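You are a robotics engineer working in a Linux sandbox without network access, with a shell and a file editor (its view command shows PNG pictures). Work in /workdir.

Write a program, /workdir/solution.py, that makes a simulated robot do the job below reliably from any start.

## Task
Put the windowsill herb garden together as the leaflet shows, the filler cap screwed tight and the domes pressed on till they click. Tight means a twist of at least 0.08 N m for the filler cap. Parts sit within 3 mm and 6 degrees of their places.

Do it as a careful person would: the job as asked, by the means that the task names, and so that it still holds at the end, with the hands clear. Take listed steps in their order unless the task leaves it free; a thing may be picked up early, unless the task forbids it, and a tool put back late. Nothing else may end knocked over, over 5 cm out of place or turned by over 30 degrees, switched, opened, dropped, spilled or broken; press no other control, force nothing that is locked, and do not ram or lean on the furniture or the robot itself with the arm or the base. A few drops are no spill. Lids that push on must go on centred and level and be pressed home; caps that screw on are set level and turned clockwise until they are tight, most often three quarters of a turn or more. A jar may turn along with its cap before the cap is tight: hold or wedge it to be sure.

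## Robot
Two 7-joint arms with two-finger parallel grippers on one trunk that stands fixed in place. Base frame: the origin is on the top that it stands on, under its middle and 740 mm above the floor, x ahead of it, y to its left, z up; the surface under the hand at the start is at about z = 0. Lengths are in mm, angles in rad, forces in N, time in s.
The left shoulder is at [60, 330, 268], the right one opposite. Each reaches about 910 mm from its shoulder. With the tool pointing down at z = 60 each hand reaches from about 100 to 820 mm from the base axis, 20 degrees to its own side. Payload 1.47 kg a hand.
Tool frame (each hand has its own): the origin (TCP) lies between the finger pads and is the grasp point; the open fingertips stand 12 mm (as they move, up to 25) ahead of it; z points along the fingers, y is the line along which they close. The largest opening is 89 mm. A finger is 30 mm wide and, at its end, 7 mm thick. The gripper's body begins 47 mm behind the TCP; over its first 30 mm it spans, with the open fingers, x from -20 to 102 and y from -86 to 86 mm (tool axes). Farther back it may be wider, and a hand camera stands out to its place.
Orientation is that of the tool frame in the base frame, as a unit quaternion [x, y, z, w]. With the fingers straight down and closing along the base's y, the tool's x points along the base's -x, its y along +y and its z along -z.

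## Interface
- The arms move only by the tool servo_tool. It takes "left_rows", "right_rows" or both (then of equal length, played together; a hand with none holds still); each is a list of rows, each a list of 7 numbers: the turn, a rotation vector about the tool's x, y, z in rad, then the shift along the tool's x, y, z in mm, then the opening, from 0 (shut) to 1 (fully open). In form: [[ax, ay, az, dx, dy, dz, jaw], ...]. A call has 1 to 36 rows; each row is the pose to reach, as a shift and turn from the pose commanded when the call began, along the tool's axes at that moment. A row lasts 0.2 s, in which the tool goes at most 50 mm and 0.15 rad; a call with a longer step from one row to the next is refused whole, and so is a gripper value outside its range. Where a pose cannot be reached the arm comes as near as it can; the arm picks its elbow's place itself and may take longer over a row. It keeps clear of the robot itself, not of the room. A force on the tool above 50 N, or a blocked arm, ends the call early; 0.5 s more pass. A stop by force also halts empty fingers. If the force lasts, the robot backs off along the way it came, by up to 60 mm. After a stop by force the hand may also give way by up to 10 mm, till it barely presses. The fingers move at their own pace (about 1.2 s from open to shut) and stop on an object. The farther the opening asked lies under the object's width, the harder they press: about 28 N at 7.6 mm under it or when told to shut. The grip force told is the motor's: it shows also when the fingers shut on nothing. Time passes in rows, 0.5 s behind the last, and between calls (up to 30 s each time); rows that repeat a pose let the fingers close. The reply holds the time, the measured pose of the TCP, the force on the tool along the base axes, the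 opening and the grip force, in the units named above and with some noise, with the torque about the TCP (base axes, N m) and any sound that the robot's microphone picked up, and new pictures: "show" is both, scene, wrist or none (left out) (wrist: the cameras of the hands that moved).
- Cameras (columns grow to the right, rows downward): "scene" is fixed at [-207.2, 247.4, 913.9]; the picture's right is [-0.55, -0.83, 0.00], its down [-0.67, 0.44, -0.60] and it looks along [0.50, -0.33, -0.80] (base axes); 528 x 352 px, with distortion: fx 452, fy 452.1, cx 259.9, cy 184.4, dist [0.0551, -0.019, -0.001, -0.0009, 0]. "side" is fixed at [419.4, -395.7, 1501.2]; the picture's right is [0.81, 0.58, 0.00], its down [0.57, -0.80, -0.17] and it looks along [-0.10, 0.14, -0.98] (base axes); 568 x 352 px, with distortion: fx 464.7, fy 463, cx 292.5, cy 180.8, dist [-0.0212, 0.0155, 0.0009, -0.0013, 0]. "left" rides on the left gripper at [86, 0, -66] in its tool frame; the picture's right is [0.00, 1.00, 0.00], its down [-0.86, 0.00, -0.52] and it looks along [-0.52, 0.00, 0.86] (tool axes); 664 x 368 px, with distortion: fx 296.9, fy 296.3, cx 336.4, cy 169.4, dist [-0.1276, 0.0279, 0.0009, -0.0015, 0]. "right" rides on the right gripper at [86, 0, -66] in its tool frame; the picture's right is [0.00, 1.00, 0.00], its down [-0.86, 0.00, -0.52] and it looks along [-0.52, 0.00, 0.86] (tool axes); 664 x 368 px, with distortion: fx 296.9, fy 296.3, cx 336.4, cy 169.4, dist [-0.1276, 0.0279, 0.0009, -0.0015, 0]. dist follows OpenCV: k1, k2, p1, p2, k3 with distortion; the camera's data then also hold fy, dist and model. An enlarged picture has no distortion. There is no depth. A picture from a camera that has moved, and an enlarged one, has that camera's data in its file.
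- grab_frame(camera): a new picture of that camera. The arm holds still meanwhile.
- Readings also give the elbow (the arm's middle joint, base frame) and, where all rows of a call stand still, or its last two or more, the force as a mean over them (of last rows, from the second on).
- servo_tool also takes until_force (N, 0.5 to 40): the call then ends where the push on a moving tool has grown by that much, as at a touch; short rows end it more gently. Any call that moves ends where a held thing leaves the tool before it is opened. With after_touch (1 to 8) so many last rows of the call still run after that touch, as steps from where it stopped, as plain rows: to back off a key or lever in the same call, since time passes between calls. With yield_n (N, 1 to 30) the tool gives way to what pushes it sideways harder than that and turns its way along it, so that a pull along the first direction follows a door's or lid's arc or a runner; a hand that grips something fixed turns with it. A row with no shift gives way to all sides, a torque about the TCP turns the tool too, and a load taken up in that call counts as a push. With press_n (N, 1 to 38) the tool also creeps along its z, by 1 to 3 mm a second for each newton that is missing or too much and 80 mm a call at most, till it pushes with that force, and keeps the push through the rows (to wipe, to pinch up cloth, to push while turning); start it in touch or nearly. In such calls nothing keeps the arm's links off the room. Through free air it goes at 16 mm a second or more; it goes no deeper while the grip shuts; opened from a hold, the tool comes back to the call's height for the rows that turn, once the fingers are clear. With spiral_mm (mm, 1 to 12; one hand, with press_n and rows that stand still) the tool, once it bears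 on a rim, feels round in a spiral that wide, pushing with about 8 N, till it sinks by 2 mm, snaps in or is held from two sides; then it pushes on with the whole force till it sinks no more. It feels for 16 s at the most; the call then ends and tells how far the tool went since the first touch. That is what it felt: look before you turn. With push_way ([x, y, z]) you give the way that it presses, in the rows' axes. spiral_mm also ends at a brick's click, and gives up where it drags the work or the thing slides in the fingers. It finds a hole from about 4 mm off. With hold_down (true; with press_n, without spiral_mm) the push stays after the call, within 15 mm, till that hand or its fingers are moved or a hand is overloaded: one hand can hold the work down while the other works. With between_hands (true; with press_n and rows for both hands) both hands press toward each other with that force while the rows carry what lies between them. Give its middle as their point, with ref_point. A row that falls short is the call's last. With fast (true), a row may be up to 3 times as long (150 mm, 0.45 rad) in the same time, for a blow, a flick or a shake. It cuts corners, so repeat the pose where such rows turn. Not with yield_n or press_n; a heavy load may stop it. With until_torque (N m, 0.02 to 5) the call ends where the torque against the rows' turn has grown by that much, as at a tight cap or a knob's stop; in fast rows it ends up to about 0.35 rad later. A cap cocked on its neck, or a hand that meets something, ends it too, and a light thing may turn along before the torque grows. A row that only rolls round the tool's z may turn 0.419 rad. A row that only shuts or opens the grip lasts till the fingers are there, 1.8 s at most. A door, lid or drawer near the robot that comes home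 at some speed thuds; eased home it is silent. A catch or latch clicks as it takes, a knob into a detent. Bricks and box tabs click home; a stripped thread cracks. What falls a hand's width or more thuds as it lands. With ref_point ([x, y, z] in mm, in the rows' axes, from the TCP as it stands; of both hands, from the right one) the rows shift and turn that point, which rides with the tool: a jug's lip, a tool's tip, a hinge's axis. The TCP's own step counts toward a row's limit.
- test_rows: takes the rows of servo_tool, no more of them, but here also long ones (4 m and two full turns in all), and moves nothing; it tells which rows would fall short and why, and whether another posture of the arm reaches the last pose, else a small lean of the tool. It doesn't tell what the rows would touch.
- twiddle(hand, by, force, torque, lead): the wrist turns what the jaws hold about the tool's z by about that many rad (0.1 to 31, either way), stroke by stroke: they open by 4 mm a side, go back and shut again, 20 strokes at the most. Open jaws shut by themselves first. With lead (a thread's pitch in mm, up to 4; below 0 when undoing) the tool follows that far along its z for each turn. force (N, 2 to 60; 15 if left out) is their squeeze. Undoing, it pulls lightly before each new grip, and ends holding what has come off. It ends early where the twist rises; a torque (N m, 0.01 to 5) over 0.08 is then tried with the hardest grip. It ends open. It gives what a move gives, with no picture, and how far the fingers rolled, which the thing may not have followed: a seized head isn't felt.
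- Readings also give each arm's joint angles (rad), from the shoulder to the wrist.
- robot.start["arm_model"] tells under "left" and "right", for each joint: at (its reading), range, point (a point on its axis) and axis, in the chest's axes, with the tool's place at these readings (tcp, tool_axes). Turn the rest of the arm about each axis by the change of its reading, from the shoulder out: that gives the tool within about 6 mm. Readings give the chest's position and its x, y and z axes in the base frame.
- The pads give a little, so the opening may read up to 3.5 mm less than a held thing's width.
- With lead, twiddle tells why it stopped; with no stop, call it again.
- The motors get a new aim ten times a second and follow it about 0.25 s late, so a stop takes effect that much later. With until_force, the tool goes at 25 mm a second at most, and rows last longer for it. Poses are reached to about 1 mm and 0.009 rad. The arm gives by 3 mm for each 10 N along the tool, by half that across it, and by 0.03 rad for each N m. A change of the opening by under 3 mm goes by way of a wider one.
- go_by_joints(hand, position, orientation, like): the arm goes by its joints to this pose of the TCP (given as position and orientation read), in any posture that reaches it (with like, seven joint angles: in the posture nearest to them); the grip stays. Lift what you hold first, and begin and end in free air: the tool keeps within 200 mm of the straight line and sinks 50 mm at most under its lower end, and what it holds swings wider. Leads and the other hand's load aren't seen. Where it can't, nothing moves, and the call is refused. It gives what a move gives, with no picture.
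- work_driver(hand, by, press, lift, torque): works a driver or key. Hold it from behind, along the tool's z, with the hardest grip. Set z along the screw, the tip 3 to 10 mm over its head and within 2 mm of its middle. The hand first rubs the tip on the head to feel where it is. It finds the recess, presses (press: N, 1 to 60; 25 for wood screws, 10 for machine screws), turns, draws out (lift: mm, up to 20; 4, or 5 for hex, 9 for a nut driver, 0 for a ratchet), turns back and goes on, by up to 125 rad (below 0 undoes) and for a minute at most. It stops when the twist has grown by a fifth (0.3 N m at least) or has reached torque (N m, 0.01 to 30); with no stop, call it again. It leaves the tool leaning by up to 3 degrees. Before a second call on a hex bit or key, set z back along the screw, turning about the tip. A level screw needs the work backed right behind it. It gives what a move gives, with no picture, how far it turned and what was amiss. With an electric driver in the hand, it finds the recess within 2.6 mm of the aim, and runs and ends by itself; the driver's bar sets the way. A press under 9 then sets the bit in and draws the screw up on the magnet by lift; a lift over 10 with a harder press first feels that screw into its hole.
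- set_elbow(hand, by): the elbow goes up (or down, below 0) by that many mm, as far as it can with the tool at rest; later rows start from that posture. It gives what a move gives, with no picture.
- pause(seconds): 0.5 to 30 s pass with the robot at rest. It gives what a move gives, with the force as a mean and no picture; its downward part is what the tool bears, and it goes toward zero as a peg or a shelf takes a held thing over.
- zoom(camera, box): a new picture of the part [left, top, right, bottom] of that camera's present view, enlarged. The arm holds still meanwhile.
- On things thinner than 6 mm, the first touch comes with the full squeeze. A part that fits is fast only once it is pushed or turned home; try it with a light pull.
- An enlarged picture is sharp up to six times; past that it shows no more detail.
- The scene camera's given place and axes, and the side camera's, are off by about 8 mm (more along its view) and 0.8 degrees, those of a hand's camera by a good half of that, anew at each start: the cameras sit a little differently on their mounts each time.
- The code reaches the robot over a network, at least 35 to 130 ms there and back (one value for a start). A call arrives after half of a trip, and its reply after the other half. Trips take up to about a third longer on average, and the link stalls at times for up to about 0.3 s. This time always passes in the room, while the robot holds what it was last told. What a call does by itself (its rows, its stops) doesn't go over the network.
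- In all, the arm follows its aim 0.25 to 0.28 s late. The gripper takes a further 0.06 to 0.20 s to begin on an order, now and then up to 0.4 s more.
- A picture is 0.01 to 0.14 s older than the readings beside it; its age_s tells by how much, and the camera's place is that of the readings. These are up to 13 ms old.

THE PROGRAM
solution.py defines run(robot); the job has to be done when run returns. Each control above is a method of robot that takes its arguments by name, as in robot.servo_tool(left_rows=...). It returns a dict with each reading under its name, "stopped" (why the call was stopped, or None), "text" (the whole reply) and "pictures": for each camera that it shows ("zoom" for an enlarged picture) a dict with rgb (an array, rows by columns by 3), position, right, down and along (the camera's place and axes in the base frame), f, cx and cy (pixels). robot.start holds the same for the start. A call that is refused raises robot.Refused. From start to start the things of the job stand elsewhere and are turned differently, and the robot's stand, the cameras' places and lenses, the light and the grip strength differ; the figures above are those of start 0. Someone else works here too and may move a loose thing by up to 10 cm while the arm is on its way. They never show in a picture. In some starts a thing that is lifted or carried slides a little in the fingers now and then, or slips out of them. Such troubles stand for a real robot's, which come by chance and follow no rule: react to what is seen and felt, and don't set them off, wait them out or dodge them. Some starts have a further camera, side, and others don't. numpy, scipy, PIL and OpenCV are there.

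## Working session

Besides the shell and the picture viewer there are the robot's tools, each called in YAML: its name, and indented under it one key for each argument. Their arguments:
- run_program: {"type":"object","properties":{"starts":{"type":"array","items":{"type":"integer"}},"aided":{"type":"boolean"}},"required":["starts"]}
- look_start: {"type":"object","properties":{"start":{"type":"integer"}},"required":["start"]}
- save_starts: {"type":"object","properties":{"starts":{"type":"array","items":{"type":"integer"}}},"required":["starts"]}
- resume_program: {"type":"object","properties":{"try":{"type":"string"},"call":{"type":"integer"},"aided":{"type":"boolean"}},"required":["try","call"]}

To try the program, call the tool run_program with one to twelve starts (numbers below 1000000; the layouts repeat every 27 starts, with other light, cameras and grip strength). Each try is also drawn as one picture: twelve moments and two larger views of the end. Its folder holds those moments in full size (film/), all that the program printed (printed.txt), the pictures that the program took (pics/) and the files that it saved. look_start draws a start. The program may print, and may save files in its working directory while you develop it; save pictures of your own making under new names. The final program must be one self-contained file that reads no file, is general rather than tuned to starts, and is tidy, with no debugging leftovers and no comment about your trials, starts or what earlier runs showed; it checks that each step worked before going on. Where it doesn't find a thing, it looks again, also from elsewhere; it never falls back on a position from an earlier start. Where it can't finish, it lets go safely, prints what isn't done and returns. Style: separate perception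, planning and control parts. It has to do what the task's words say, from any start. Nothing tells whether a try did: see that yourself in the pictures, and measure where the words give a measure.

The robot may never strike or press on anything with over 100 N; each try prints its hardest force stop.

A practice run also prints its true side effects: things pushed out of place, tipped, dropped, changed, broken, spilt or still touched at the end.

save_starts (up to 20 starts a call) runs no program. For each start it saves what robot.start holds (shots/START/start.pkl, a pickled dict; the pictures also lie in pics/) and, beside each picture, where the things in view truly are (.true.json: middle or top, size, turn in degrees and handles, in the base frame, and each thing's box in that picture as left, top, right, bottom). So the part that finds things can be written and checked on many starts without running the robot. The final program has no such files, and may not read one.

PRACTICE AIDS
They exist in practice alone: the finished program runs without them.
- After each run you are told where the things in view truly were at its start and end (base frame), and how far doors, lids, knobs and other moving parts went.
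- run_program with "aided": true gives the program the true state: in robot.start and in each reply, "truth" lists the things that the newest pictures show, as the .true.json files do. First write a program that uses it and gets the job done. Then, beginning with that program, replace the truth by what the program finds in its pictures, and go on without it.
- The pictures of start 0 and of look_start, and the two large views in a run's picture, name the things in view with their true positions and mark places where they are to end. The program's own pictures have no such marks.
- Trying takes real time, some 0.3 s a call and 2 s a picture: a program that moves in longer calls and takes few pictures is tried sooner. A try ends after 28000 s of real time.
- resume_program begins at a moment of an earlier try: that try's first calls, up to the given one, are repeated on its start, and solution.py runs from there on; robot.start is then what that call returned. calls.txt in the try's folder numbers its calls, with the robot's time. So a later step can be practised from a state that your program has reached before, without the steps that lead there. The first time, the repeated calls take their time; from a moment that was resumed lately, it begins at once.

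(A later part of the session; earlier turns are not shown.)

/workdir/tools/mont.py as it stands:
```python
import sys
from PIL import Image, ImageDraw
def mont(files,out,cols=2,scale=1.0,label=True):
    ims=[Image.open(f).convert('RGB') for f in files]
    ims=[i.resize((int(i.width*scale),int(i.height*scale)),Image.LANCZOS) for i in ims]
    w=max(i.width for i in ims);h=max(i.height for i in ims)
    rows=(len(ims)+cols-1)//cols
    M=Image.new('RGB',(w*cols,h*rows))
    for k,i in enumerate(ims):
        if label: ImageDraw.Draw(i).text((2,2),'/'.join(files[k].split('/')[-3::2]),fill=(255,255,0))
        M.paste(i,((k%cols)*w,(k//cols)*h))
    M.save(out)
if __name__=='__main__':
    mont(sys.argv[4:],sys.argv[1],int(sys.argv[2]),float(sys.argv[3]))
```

View /workdir/tmp/a.png

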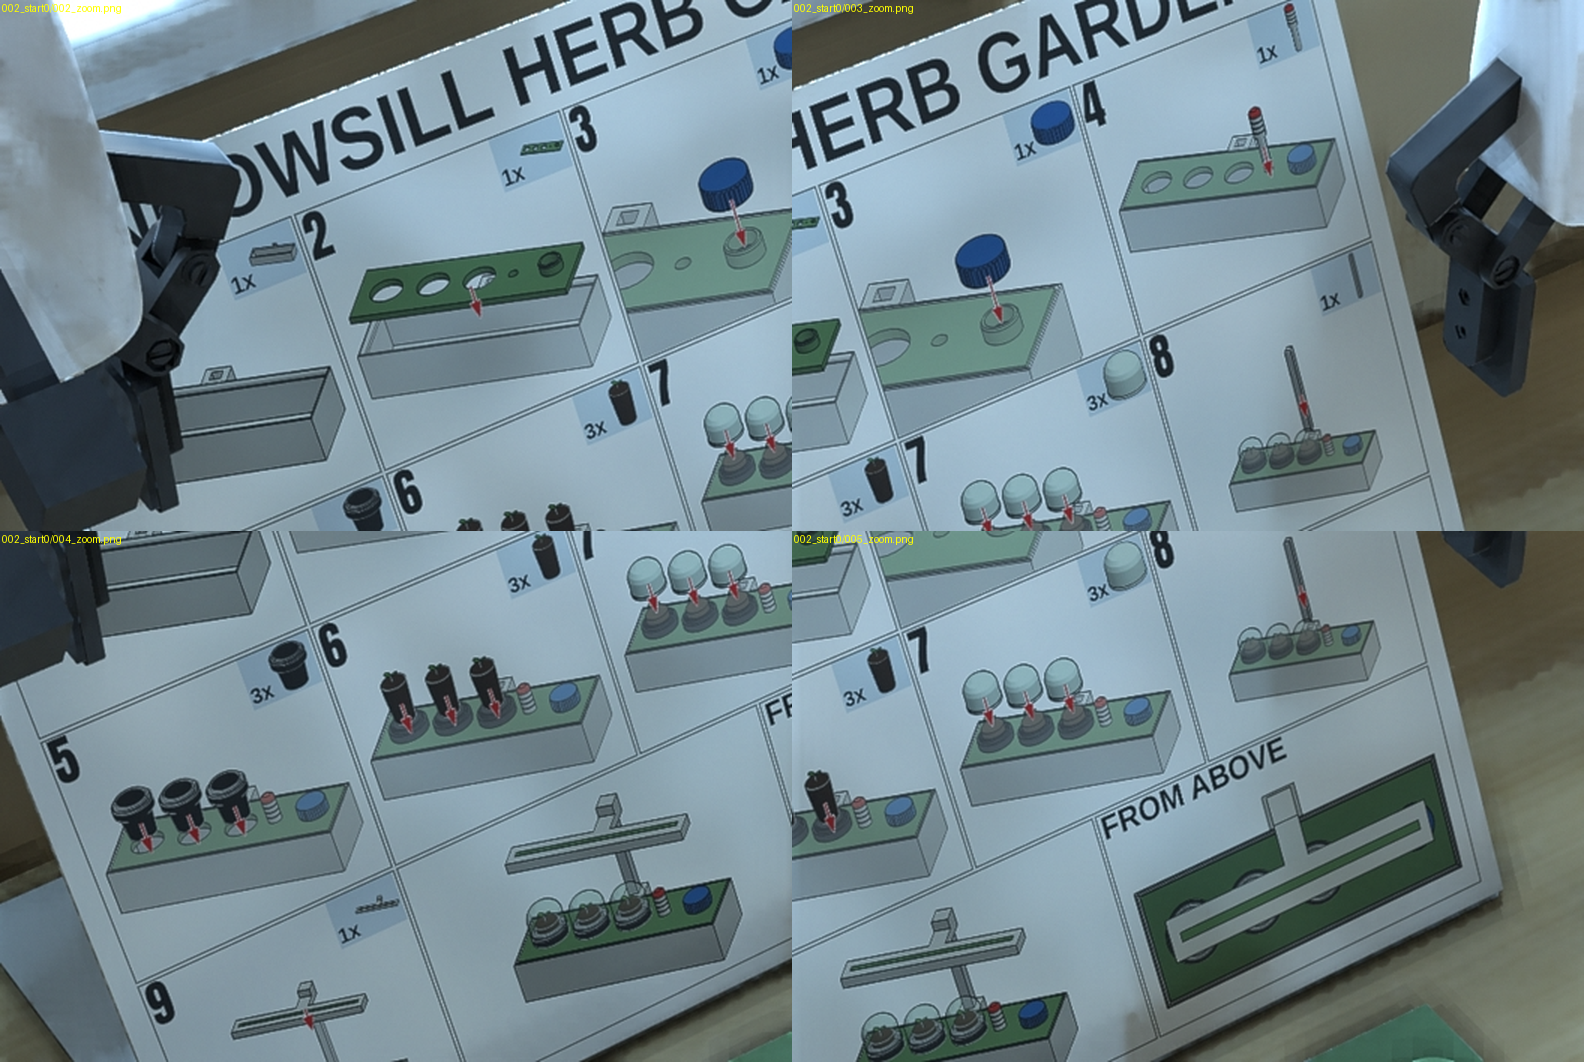

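View /workdir/tmp/b.png

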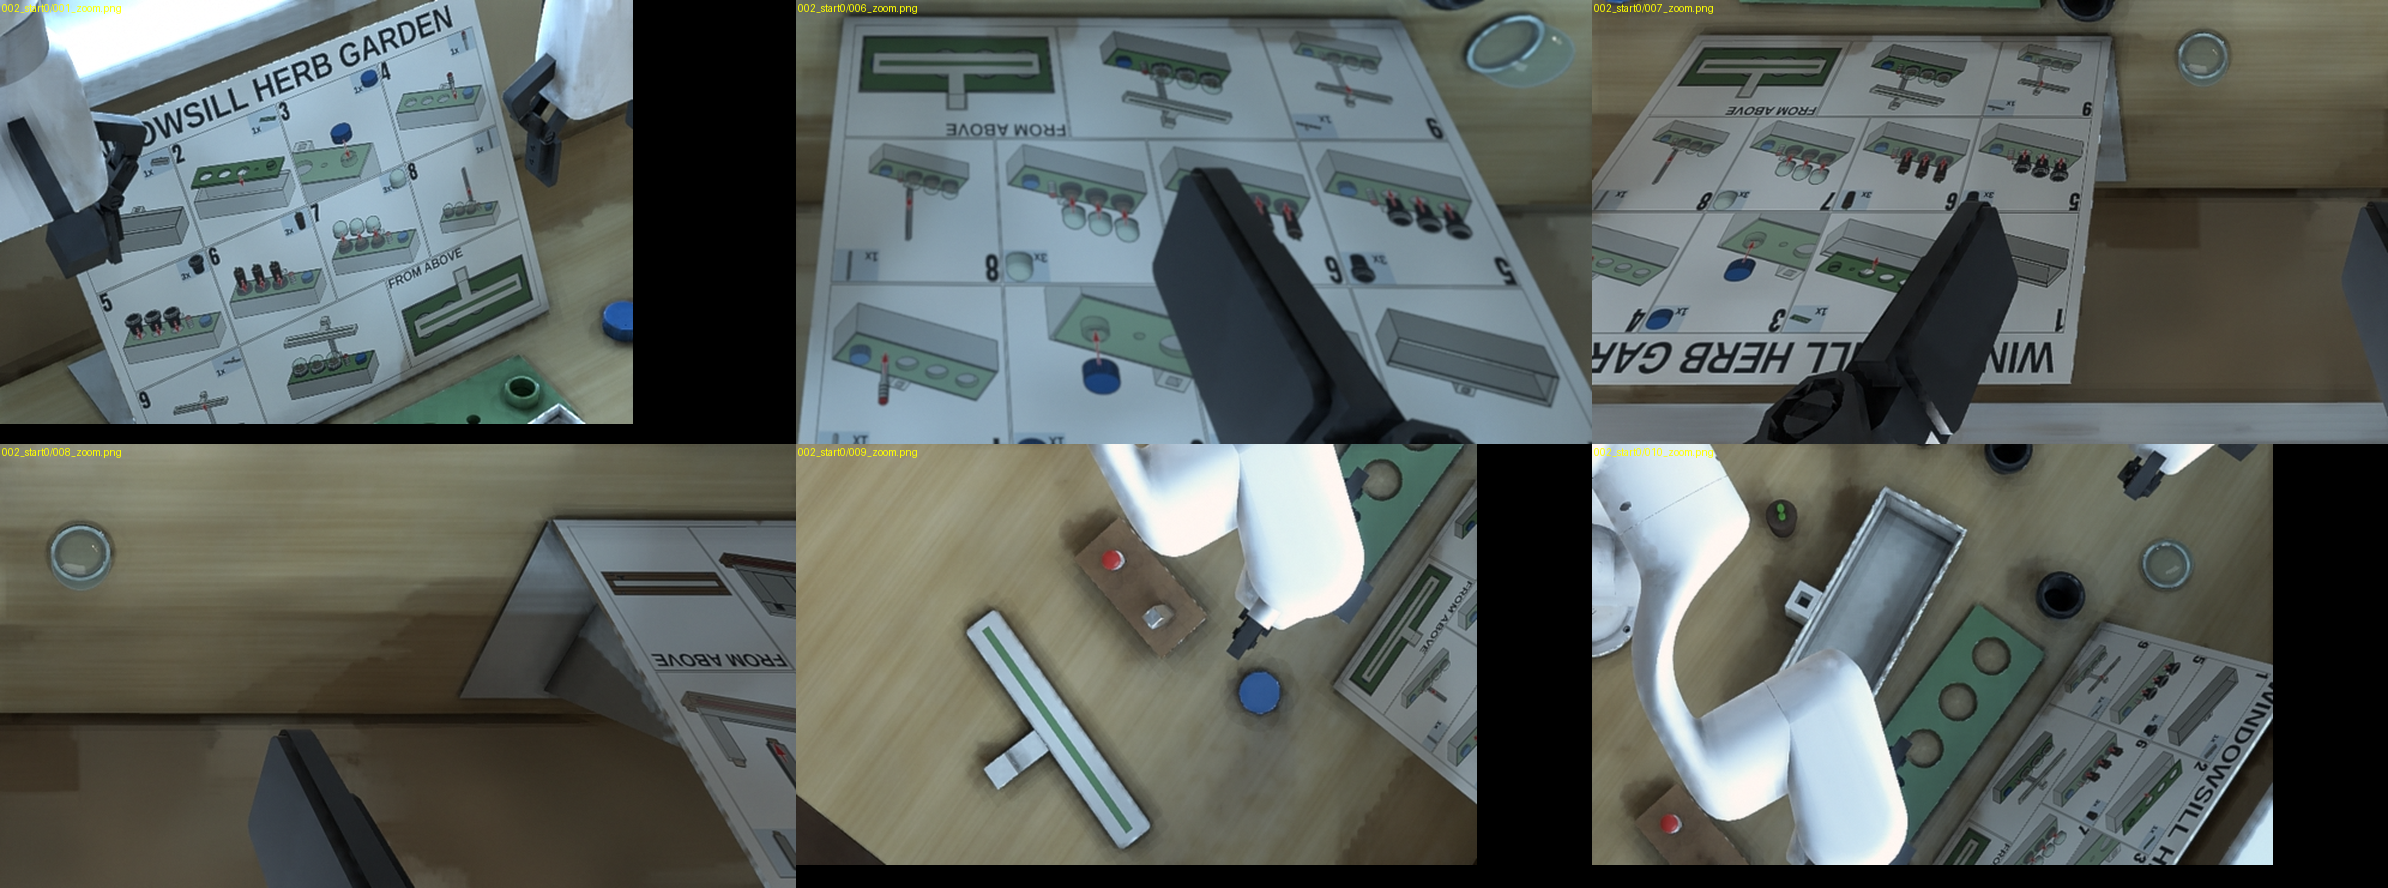

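View /workdir/runs/002_start0/film.png

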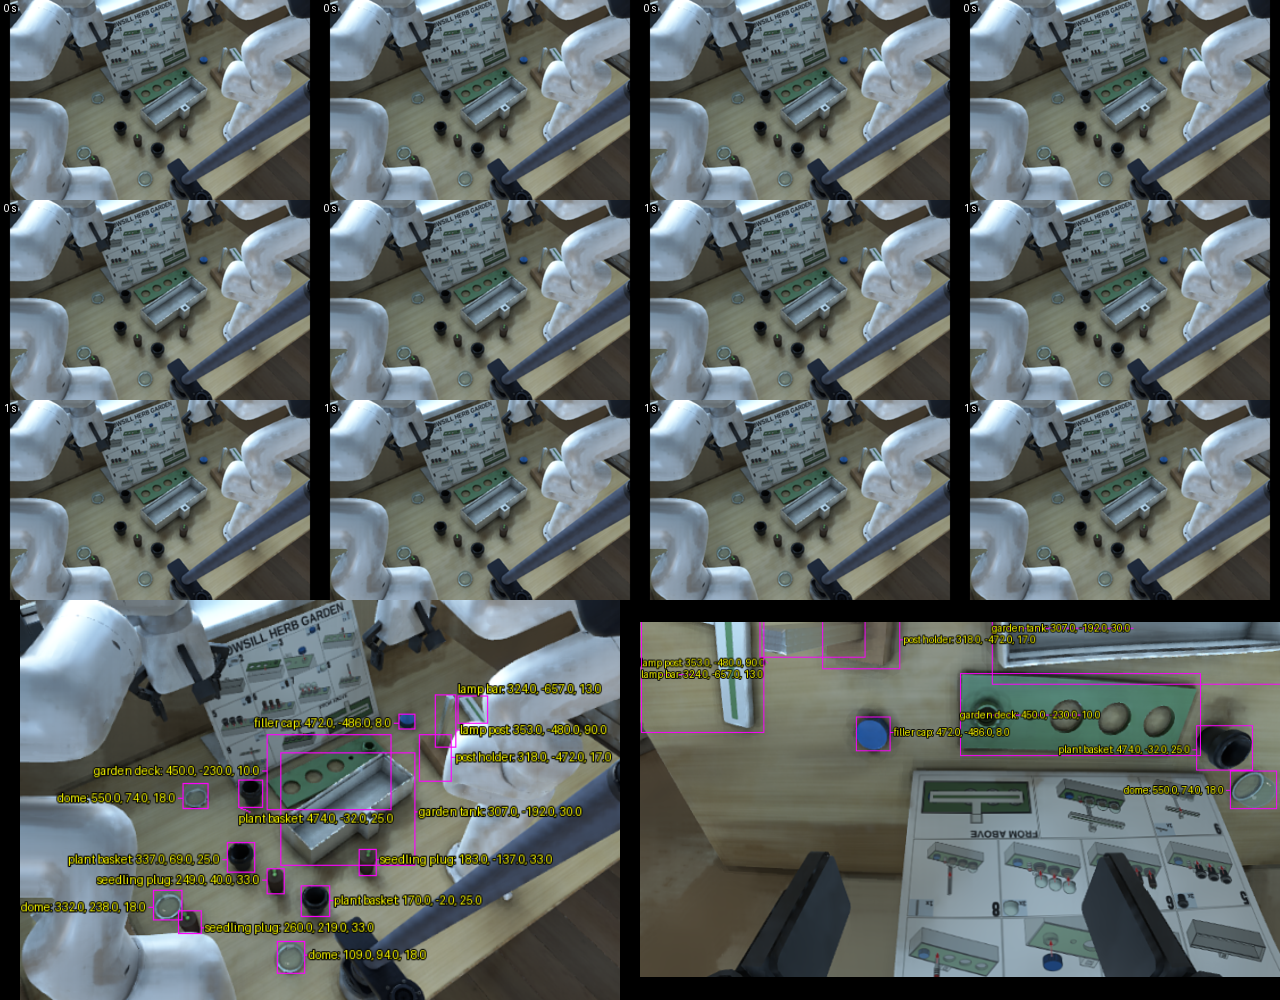

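```bash
cd /workdir; cat > tools/lay.py <<'E'
import json,glob,pickle,numpy as np
for s in range(20):
    T={}
    for f in glob.glob(f'shots/{s}/pics/*.true.json'):
        for t in json.load(open(f))['things']:
            T[(t['name'],tuple(t['centre']))]=t
    st=pickle.load(open(f'shots/{s}/start.pkl','rb'))
    print(s,list(st['pictures']),st['left_position'],st['right_position'],st['chest position'],len(T))
    print('   ','; '.join(f"{k[0].split()[-1]} {int(k[1][0])},{int(k[1][1])}"+(f" y{int(t['yaw'])}" if k[0].split()[-1] in('tank','deck','bar','holder') else '') for k,t in sorted(T.items())))
    print('   ',{k[0].split()[-1]:tuple(int(x) for x in t['size']) for k,t in sorted(T.items())} if s<4 else '')
E
python3 tools/lay.py; ls shots/0/pics; python3 tools/mont.py tmp/a.png 4 0.9 $(for i in $(seq 0 19); do echo shots/$i/pics/000_side.png; done)
```

```text
0 ['scene', 'right', 'left', 'side'] [459.1, 58.5, 351.3] [427.2, -369.7, 287.3] [-0.1, 0.2, 268.2] 16
    dome 109,94; dome 332,238; dome 550,74; cap 472,-486; deck 450,-230 y-91; tank 307,-192 y96; bar 324,-657 y163; post 353,-480; basket 170,-2; basket 337,69; basket 474,-32; holder 318,-472 y-102; plug 183,-137; plug 249,40; plug 260,219; gauge 284,-465
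    {'dome': (51, 48, 36), 'cap': (39, 39, 16), 'deck': (291, 91, 20), 'tank': (300, 128, 60), 'bar': (260, 94, 26), 'post': (14, 14, 170), 'basket': (52, 49, 49), 'holder': (60, 130, 33), 'plug': (34, 34, 66), 'gauge': (18, 18, 81)}
1 ['scene', 'right', 'left', 'side'] [186.9, 710.1, 338.9] [462.5, 15.6, 297.4] [-0.2, 0.1, 267.8] 16
    dome 235,557; dome 380,363; dome 483,471; cap 118,24; deck 450,104 y-89; leaflet 616,114; tank 311,152 y93; bar 288,-295 y155; post 289,-136; basket 172,96; basket 303,366; basket 392,611; plug 103,458; plug 283,481; plug 453,311; gauge 224,-109
    {'dome': (51, 48, 36), 'cap': (39, 39, 16), 'deck': (291, 91, 20), 'leaflet': (420, 193, 265), 'tank': (300, 128, 60), 'bar': (260, 94, 26), 'post': (14, 14, 170), 'basket': (52, 49, 49), 'plug': (34, 34, 66), 'gauge': (18, 18, 81)}
2 ['scene', 'right', 'left', 'side'] [457.2, -72.3, 262.5] [549.7, -330.0, 262.3] [-0.1, -0.3, 268.0] 16
    dome 247,-31; dome 524,-42; dome 529,71; cap 78,-484; deck 439,-275 y-87; leaflet 616,-342; tank 250,-256 y-113; bar 252,-715 y-147; post 376,-493; basket 108,17; basket 238,169; basket 265,62; plug 339,-14; plug 435,205; plug 455,30; gauge 308,-480
    {'dome': (51, 48, 36), 'cap': (39, 39, 16), 'deck': (291, 91, 20), 'leaflet': (420, 193, 265), 'tank': (300, 128, 60), 'bar': (260, 94, 26), 'post': (14, 14, 170), 'basket': (52, 49, 49), 'plug': (34, 34, 66), 'gauge': (18, 18, 81)}
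3 ['scene', 'right', 'left', 'side'] [503.8, 22.7, 265.8] [447.3, -359.8, 266.2] [-0.0, 0.1, 268.0] 16
    dome 76,-93; dome 327,250; dome 362,84; cap 93,-180; deck 354,-159 y-91; leaflet 516,-157; tank 216,-207 y-90; bar 225,-568 y172; post 357,-412; basket 58,230; basket 139,68; basket 164,187; plug 196,4; plug 243,90; plug 257,2; gauge 289,-426
    {'dome': (51, 48, 36), 'cap': (39, 39, 16), 'deck': (291, 91, 20), 'leaflet': (420, 193, 265), 'tank': (300, 128, 60), 'bar': (260, 94, 26), 'post': (14, 14, 170), 'basket': (52, 49, 49), 'plug': (34, 34, 66), 'gauge': (18, 18, 81)}
4 ['scene', 'right', 'left', 'side'] [386.0, -66.1, 327.3] [186.2, -710.0, 299.7] [0.2, 0.1, 268.1] 16
    dome 235,69; dome 436,-52; dome 461,28; cap 177,-540; deck 456,-338 y-94; tank 293,-345 y-88; bar 263,-754 y28; post 391,-569; basket 194,-134; basket 241,-38; basket 337,124; holder 356,-563 y-99; plug 175,-302; plug 429,-132; plug 504,126; gauge 322,-558
    
5 ['scene', 'right', 'left', 'side'] [457.7, 203.7, 286.4] [424.0, -185.8, 280.5] [-0.1, 0.0, 268.0] 16
    dome 169,107; dome 274,310; dome 450,215; cap 55,-209; deck 451,-99 y-95; leaflet 624,-80; tank 304,-80 y-90; bar 305,-466 y-172; post 408,-316; basket 123,-109; basket 246,394; basket 366,178; plug 106,-17; plug 191,-32; plug 513,325; gauge 338,-306
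    
6 ['scene', 'right', 'left', 'side'] [427.9, 177.0, 284.0] [365.1, -142.1, 310.4] [0.1, -0.3, 267.9] 16
    dome 84,106; dome 266,131; dome 361,-13; cap 201,-349; deck 450,-80 y-91; leaflet 615,-88; tank 189,-167 y-179; bar 333,-455 y-174; post 448,-310; basket 172,408; basket 319,373; basket 320,232; plug 188,107; plug 393,247; plug 400,161; gauge 379,-317
    
7 ['scene', 'right', 'left', 'side'] [459.7, -54.3, 231.5] [351.6, -495.4, 332.9] [0.1, -0.2, 267.9] 16
    dome 161,-275; dome 384,78; dome 401,208; cap 156,-372; deck 454,-159 y-87; leaflet 624,-180; tank 305,-173 y-87; bar 418,-611 y135; post 430,-403; basket 103,-40; basket 112,148; basket 140,-130; plug 192,-3; plug 297,88; plug 517,95; gauge 363,-381
    
8 ['scene', 'right', 'left', 'side'] [456.7, -74.2, 231.8] [408.3, -488.7, 323.7] [-0.2, 0.1, 267.9] 16
    dome 299,18; dome 405,-118; dome 431,64; cap 134,-204; deck 401,-322 y-89; leaflet 574,-330; tank 249,-307 y-91; bar 308,-754 y-126; post 329,-548; basket 53,-111; basket 189,160; basket 191,30; plug 151,-101; plug 218,-94; plug 357,135; gauge 261,-530
    
9 ['scene', 'right', 'left', 'side'] [495.5, 311.3, 261.0] [441.5, -138.8, 294.8] [-0.0, 0.0, 268.0] 16
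    dome 311,270; dome 463,152; dome 591,209; cap 247,-290; deck 413,-87 y-82; leaflet 624,-80; tank 131,-150 y-2; bar 310,-446 y2; post 452,-286; basket 220,277; basket 247,42; basket 256,167; plug 258,392; plug 345,118; plug 355,203; gauge 383,-291
    
10 ['scene', 'right', 'left', 'side'] [455.6, -81.7, 259.4] [67.9, -730.4, 362.6] [0.0, -0.0, 268.0] 16
    dome 142,-487; dome 161,-405; dome 461,-226; panel 362,130; cap 331,-595; deck 447,-472 y-88; tank 123,-607 y0; bar 379,-827 y-180; post 415,-714; basket 81,-127; basket 185,0; basket 291,-476; plug 285,-228; plug 298,-96; plug 491,-27; gauge 346,-727
    
11 ['scene', 'right', 'left', 'side'] [373.1, 118.6, 358.7] [412.5, -209.9, 304.9] [0.1, -0.1, 268.0] 16
    dome 338,290; dome 427,51; dome 435,131; cap 173,-280; deck 443,-142 y-85; leaflet 619,-134; tank 304,-180 y-90; bar 207,-516 y11; post 464,-423; basket 178,-195; basket 178,278; basket 246,64; plug 48,136; plug 63,-106; plug 130,-62; gauge 396,-405
    
12 ['scene', 'right', 'left', 'side'] [68.6, 730.3, 335.9] [389.6, 41.5, 321.3] [-0.0, 0.1, 268.0] 16
    dome 83,561; dome 226,653; dome 297,467; panel 218,780; cap 129,10; deck 382,176 y-86; tank 142,151 y-175; bar 381,-239 y-154; post 413,-53; basket -17,473; basket 179,400; basket 191,287; plug 274,333; plug 362,597; plug 385,378; gauge 347,-30
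    
13 ['scene', 'right', 'left', 'side'] [503.5, 47.0, 351.0] [371.5, -276.2, 311.3] [0.1, -0.0, 268.0] 16
    dome 84,236; dome 318,290; dome 362,141; cap 310,-421; deck 455,-236 y-89; tank 307,-90 y-91; bar 339,-596 y131; post 339,-318; basket 123,142; basket 171,-137; basket 192,-65; holder 304,-318 y-91; plug 196,-276; plug 410,-14; plug 436,63; gauge 269,-317
    
14 ['scene', 'right', 'left', 'side'] [68.6, 730.4, 339.6] [389.0, 45.4, 359.1] [-0.1, 0.0, 268.0] 16
    dome 281,366; dome 294,555; dome 451,394; panel 268,730; cap 344,105; deck 448,129 y-89; tank 167,87 y85; bar 354,-313 y-158; post 357,-165; basket 43,452; basket 179,421; basket 475,615; plug 168,515; plug 384,402; plug 566,482; gauge 296,-130
    
15 ['scene', 'right', 'left', 'side'] [504.3, 91.9, 285.8] [398.3, -235.5, 311.2] [0.1, 0.0, 267.9] 16
    dome 166,231; dome 404,183; dome 490,109; cap 177,-375; deck 432,-185 y-82; leaflet 624,-180; tank 277,-170 y-89; bar 241,-599 y171; post 327,-418; basket 122,75; basket 137,-125; basket 305,98; plug 243,223; plug 377,25; plug 388,275; gauge 263,-390
    
16 ['scene', 'right', 'left', 'side'] [340.6, 193.0, 345.6] [365.6, -139.7, 337.1] [-0.1, 0.1, 268.1] 16
    dome 212,231; dome 251,352; dome 313,139; cap 197,-46; deck 447,-84 y-92; tank 309,-79 y-91; bar 330,-511 y-129; post 387,-288; basket 75,206; basket 162,-118; basket 559,292; holder 353,-285 y-95; plug 89,-8; plug 230,124; plug 411,216; gauge 318,-282
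    
17 ['scene', 'right', 'left', 'side'] [462.7, -13.3, 321.7] [68.0, -730.3, 279.8] [0.0, 0.2, 268.1] 16
    dome 121,-199; dome 398,-253; dome 499,-113; panel 362,130; cap 152,-732; deck 428,-461 y-90; tank 203,-509 y167; bar 515,-840 y179; post 409,-692; basket 157,-121; basket 315,-66; basket 328,-348; plug 213,-14; plug 242,-253; plug 356,-135; gauge 340,-705
    
18 ['scene', 'right', 'left', 'side'] [461.9, -28.4, 310.9] [441.2, -464.6, 300.7] [0.1, -0.0, 268.0] 16
    dome 275,-3; dome 349,192; dome 403,58; cap 269,-434; deck 385,-286 y-91; leaflet 563,-332; tank 97,-164 y-171; bar 294,-608 y166; post 285,-341; basket 91,49; basket 187,18; basket 247,180; plug 85,-22; plug 447,-61; plug 550,-69; gauge 217,-326
    
19 ['scene', 'right', 'left', 'side'] [436.7, 153.3, 289.1] [375.9, -109.6, 309.1] [-0.0, 0.2, 268.0] 16
    dome 251,272; dome 323,220; dome 456,256; cap 177,-121; deck 453,-60 y-91; leaflet 615,-82; tank 311,-54 y-89; bar 529,-370 y-5; post 343,-299; basket 138,209; basket 290,393; basket 399,163; plug 109,-18; plug 182,-18; plug 464,414; gauge 274,-290
    
000_left.json
000_left.png
000_left.true.json
000_right.json
000_right.png
000_right.true.json
000_scene.json
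000_scene.png
000_scene.true.json
000_side.json
000_side.png
000_side.true.json
```

View /workdir/tmp/a.png

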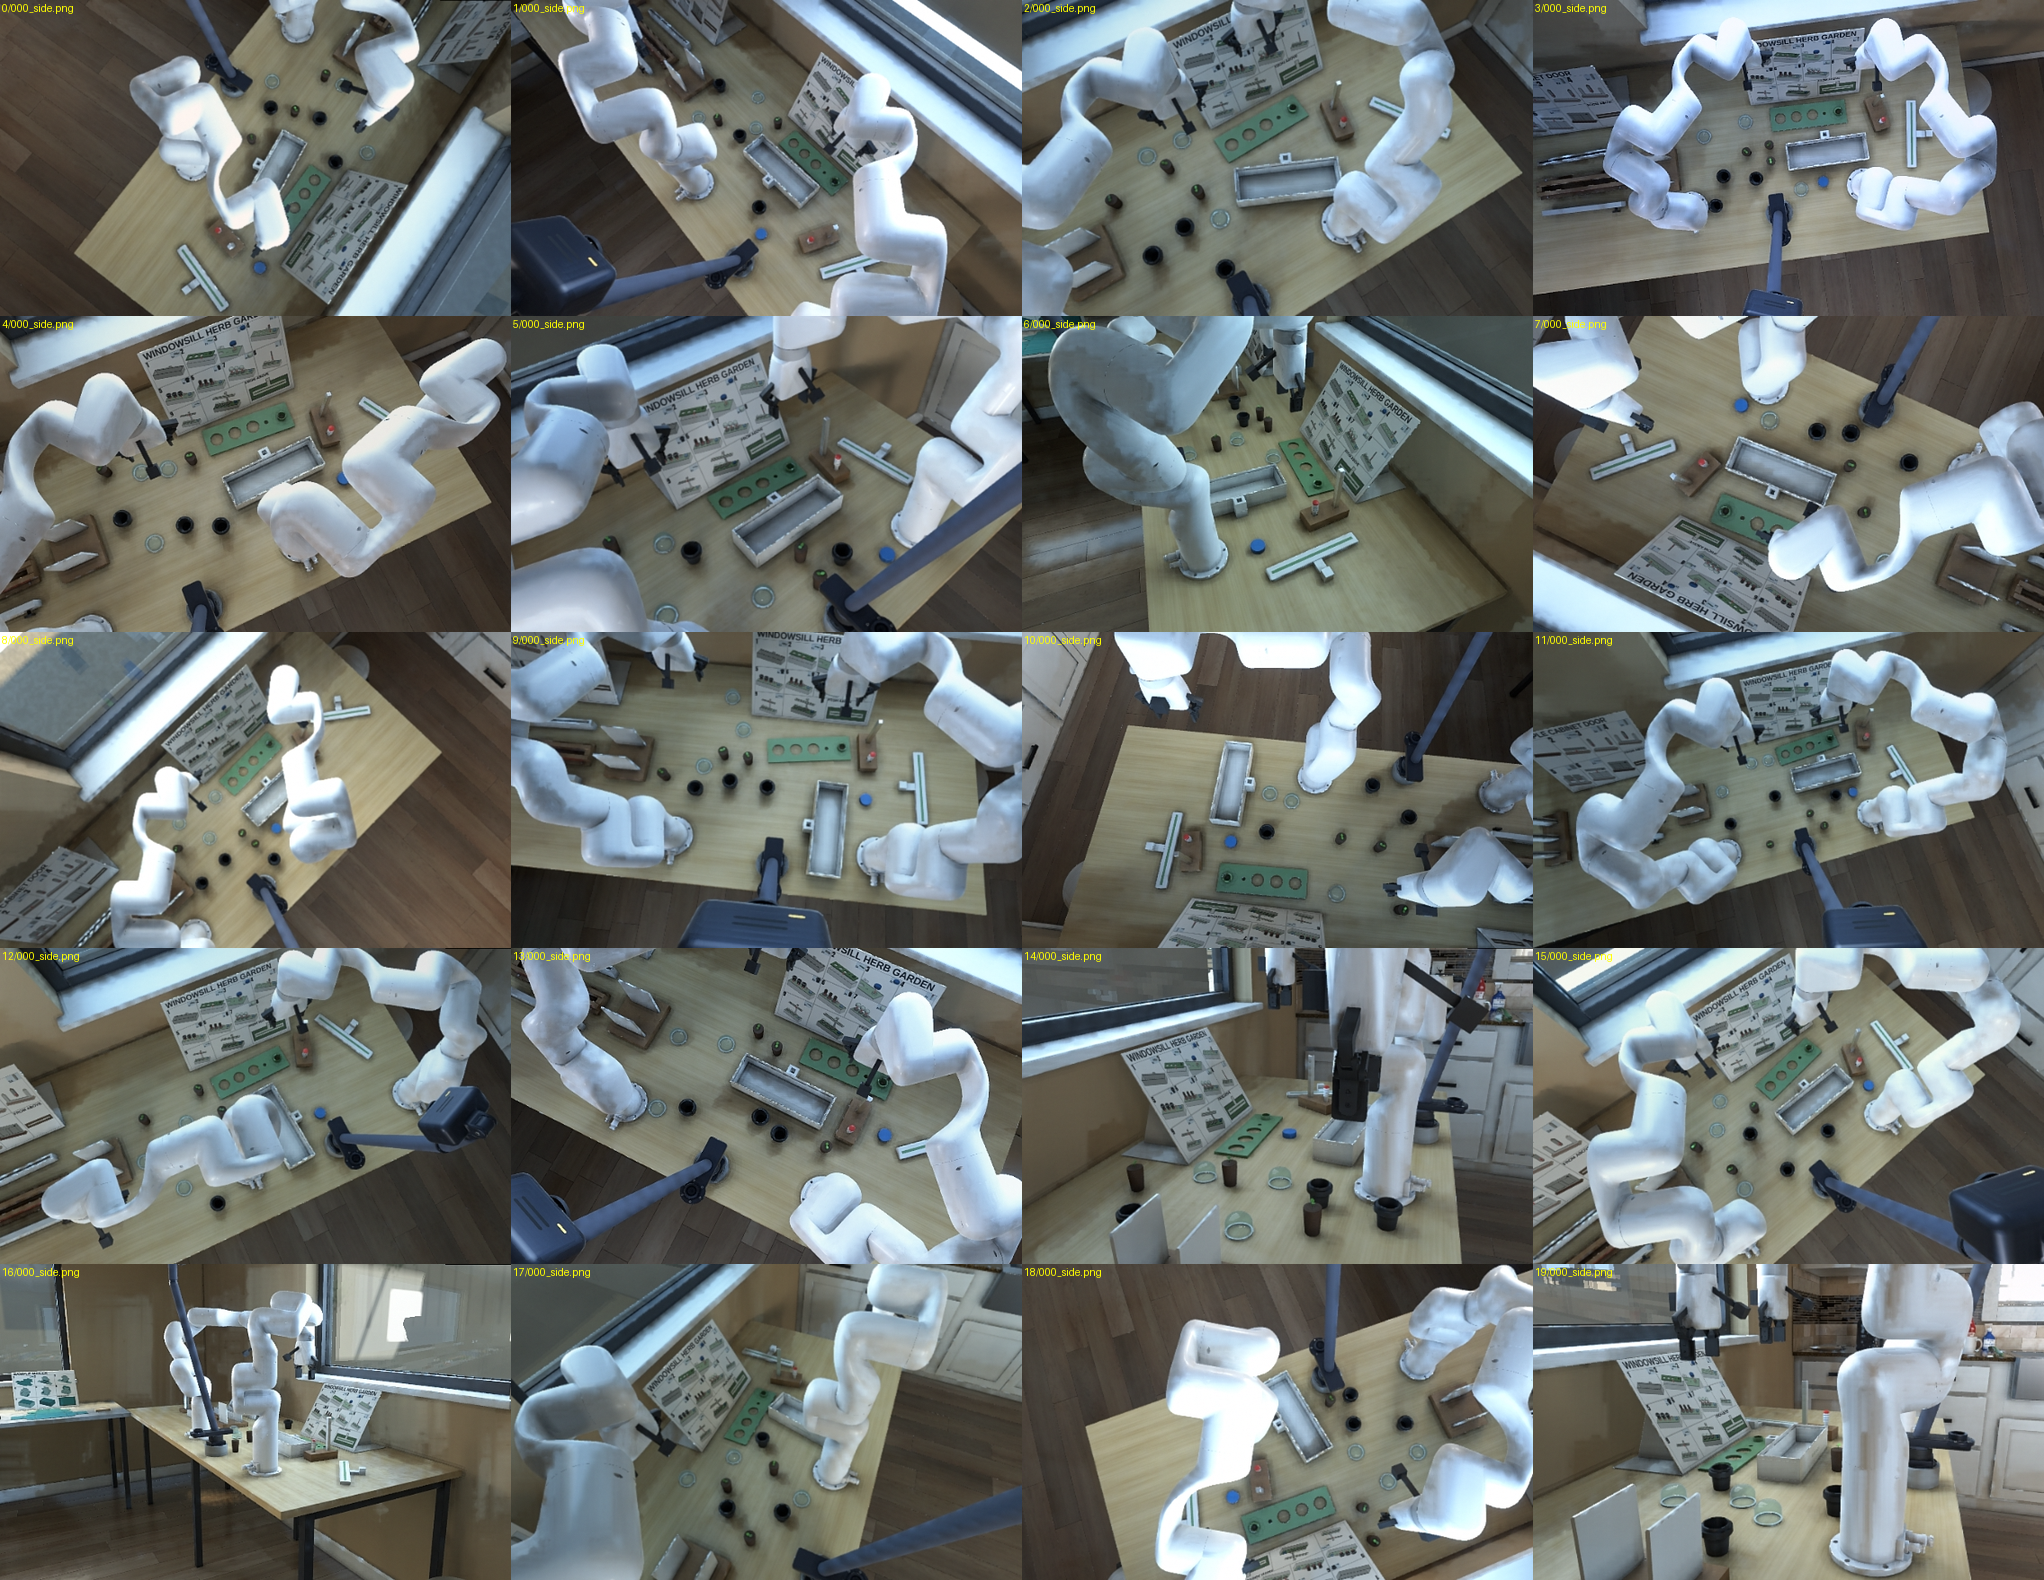

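```bash
cd /workdir; python3 tools/mont.py tmp/a.png 4 0.95 $(for i in $(seq 0 19); do echo shots/$i/pics/000_scene.png; done)
cat > tools/map.py <<'E'
import json,glob,pickle,numpy as np,cv2
def things(s):
    T={}
    for f in glob.glob(f'/workdir/shots/{s}/pics/*.true.json'):
        for t in json.load(open(f))['things']:
            T[(t['name'],tuple(t['centre']))]=t
    return list(T.values())
if __name__=='__main__':
    ims=[]
    for s in range(20):
        sc=0.28
        im=np.full((int(900*sc),int(1800*sc),3),255,np.uint8)
        P=lambda x,y:(int((850-y)*sc),int((750-x)*sc))
        for y in(330,-330): cv2.circle(im,P(60,y),int(65*sc),(0,0,0),1)
        cv2.circle(im,P(0,0),3,(0,0,0),-1)
        col={'tank':(100,100,100),'deck':(0,160,0),'basket':(0,0,0),'plug':(0,60,140),'dome':(255,200,0),'cap':(255,0,0),'gauge':(0,0,255)}
        for t in things(s):
            a=np.radians(t['yaw']);R=np.array([[np.cos(a),-np.sin(a)],[np.sin(a),np.cos(a)]])
            c=np.array(t['centre'][:2]);h=np.array(t['size'][:2])/2
            pts=np.array([P(*(c+R@(h*k))) for k in[(1,1),(1,-1),(-1,-1),(-1,1)]])
            n=t['name'].split()[-1]
            if n in('basket','plug','dome','cap'): cv2.circle(im,P(*c),int(h[0]*sc),col[n],-1)
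            else: cv2.polylines(im,[pts],True,col.get(n,(200,0,200)),1)
            if n in('tank','bar'): cv2.circle(im,P(*(c+R@(h*(0,1)))),3,(0,0,255),-1)
            if n=='deck': cv2.circle(im,P(*(c+R@(h*(.7,0)))),3,(0,0,255),-1)
        cv2.putText(im,str(s),(5,20),0,.7,(0,0,0),2);cv2.rectangle(im,(0,0),im.shape[1::-1],(0,0,0),1)
        ims.append(im)
    cv2.imwrite('tmp/b.png',np.vstack([np.hstack(ims[i:i+4]) for i in range(0,20,4)]))
E
python3 tools/map.py; for i in $(seq 0 19); do python3 -c "
import json;d=json.load(open('shots/$i/pics/000_scene.json'));e=json.load(open('shots/$i/pics/000_left.json'));g=json.load(open('shots/$i/pics/000_right.json'));from PIL import Image;print($i,d['position'],d['along'],d['f'],Image.open('shots/$i/pics/000_scene.png').size,e['f'],e['dist'][0],g['f'],Image.open('shots/$i/pics/000_left.png').size,e['along'],e['position'])"; done
```

```text
0 [-207.2, 247.4, 913.9] [0.4987, -0.3324, -0.8005] 452.0 (528, 352) 296.9 -0.1276 296.9 (664, 368) [0.5185, 0.0015, -0.8551] [371.5, 58.4, 418.6]
1 [362.8, 779.2, 1006.9] [-0.0676, -0.5176, -0.853] 319.6 (528, 352) 296.9 -0.1276 296.9 (664, 368) [0.5172, 0.0002, -0.8559] [100.6, 709.4, 406.0]
2 [484.9, 466.7, 1306.6] [-0.2063, -0.4286, -0.8796] 440.1 (528, 352) 296.9 -0.1276 296.9 (664, 368) [0.5181, -0.0006, -0.8554] [370.8, -71.4, 329.7]
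3 [-193.3, 301.7, 973.4] [0.357, -0.3533, -0.8647] 286.9 (528, 352) 296.9 -0.1276 296.9 (664, 368) [0.5187, 0.0021, -0.8549] [417.9, 22.4, 333.2]
4 [684.5, -979.7, 874.9] [-0.4177, 0.5737, -0.7046] 425.2 (528, 352) 296.9 -0.1276 296.9 (664, 368) [0.518, -0.0002, -0.8555] [299.6, -65.3, 394.5]
5 [225.5, 1079.8, 831.5] [0.0177, -0.7976, -0.6029] 482.7 (528, 352) 296.9 -0.1276 296.9 (664, 368) [0.5167, -0.0009, -0.8561] [371.2, 202.9, 353.5]
6 [681.4, -683.6, 714.0] [-0.45, 0.5969, -0.6642] 375.3 (528, 352) 296.9 -0.1276 296.9 (664, 368) [0.5167, -0.0, -0.8562] [342.1, 177.6, 351.3]
7 [-280.8, 289.4, 882.8] [0.5379, -0.3529, -0.7656] 344.6 (528, 352) 296.9 -0.1276 296.9 (664, 368) [0.5168, -0.0025, -0.8561] [373.2, -55.1, 299.2]
8 [6.4, 252.6, 972.1] [0.2297, -0.472, -0.8512] 374.9 (528, 352) 296.9 -0.1276 296.9 (664, 368) [0.5165, -0.0001, -0.8563] [371.2, -73.3, 299.1]
9 [436.9, -822.1, 683.8] [-0.15, 0.7641, -0.6274] 352.5 (528, 352) 296.9 -0.1276 296.9 (664, 368) [0.5165, 0.0002, -0.8562] [408.6, 312.4, 328.7]
10 [-432.3, -1027.8, 686.8] [0.5795, 0.596, -0.5558] 447.5 (528, 352) 296.9 -0.1276 296.9 (664, 368) [0.5171, -0.0002, -0.8559] [368.4, -82.1, 326.8]
11 [457.9, -855.4, 756.4] [-0.2223, 0.6593, -0.7183] 471.0 (528, 352) 296.9 -0.1276 296.9 (664, 368) [0.5168, -0.0, -0.8561] [286.9, 119.7, 425.9]
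12 [569.2, 919.9, 793.1] [-0.408, -0.587, -0.6993] 394.0 (528, 352) 296.9 -0.1276 296.9 (664, 368) [0.517, -0.0019, -0.856] [-18.2, 729.7, 403.0]
13 [-195.2, 364.1, 929.5] [0.4, -0.4098, -0.8198] 405.5 (528, 352) 296.9 -0.1276 296.9 (664, 368) [0.5174, -0.0005, -0.8557] [417.1, 47.8, 417.9]
14 [542.0, 1037.8, 706.9] [-0.3635, -0.6879, -0.6282] 344.1 (528, 352) 296.9 -0.1276 296.9 (664, 368) [0.5171, 0.0001, -0.8559] [-19.4, 730.2, 407.2]
15 [672.0, -517.7, 979.4] [-0.4614, 0.3142, -0.8297] 386.9 (528, 352) 296.9 -0.1276 296.9 (664, 368) [0.5165, -0.0011, -0.8562] [418.6, 91.4, 352.9]
16 [494.7, -913.0, 836.9] [-0.1867, 0.6685, -0.7199] 363.6 (528, 352) 296.9 -0.1276 296.9 (664, 368) [0.5172, 0.0001, -0.8559] [255.0, 192.9, 412.9]
17 [710.3, -868.0, 980.4] [-0.3798, 0.3635, -0.8506] 291.3 (528, 352) 296.9 -0.1276 296.9 (664, 368) [0.5173, -0.0012, -0.8559] [377.1, -13.6, 388.7]
18 [-153.1, 257.0, 928.0] [0.3651, -0.4783, -0.7987] 409.3 (528, 352) 296.9 -0.1276 296.9 (664, 368) [0.5182, 0.0022, -0.8553] [375.2, -27.8, 378.0]
19 [674.4, -427.2, 955.7] [-0.3539, 0.3611, -0.8628] 303.7 (528, 352) 296.9 -0.1276 296.9 (664, 368) [0.5166, 0.0009, -0.8562] [349.5, 153.8, 356.2]
```

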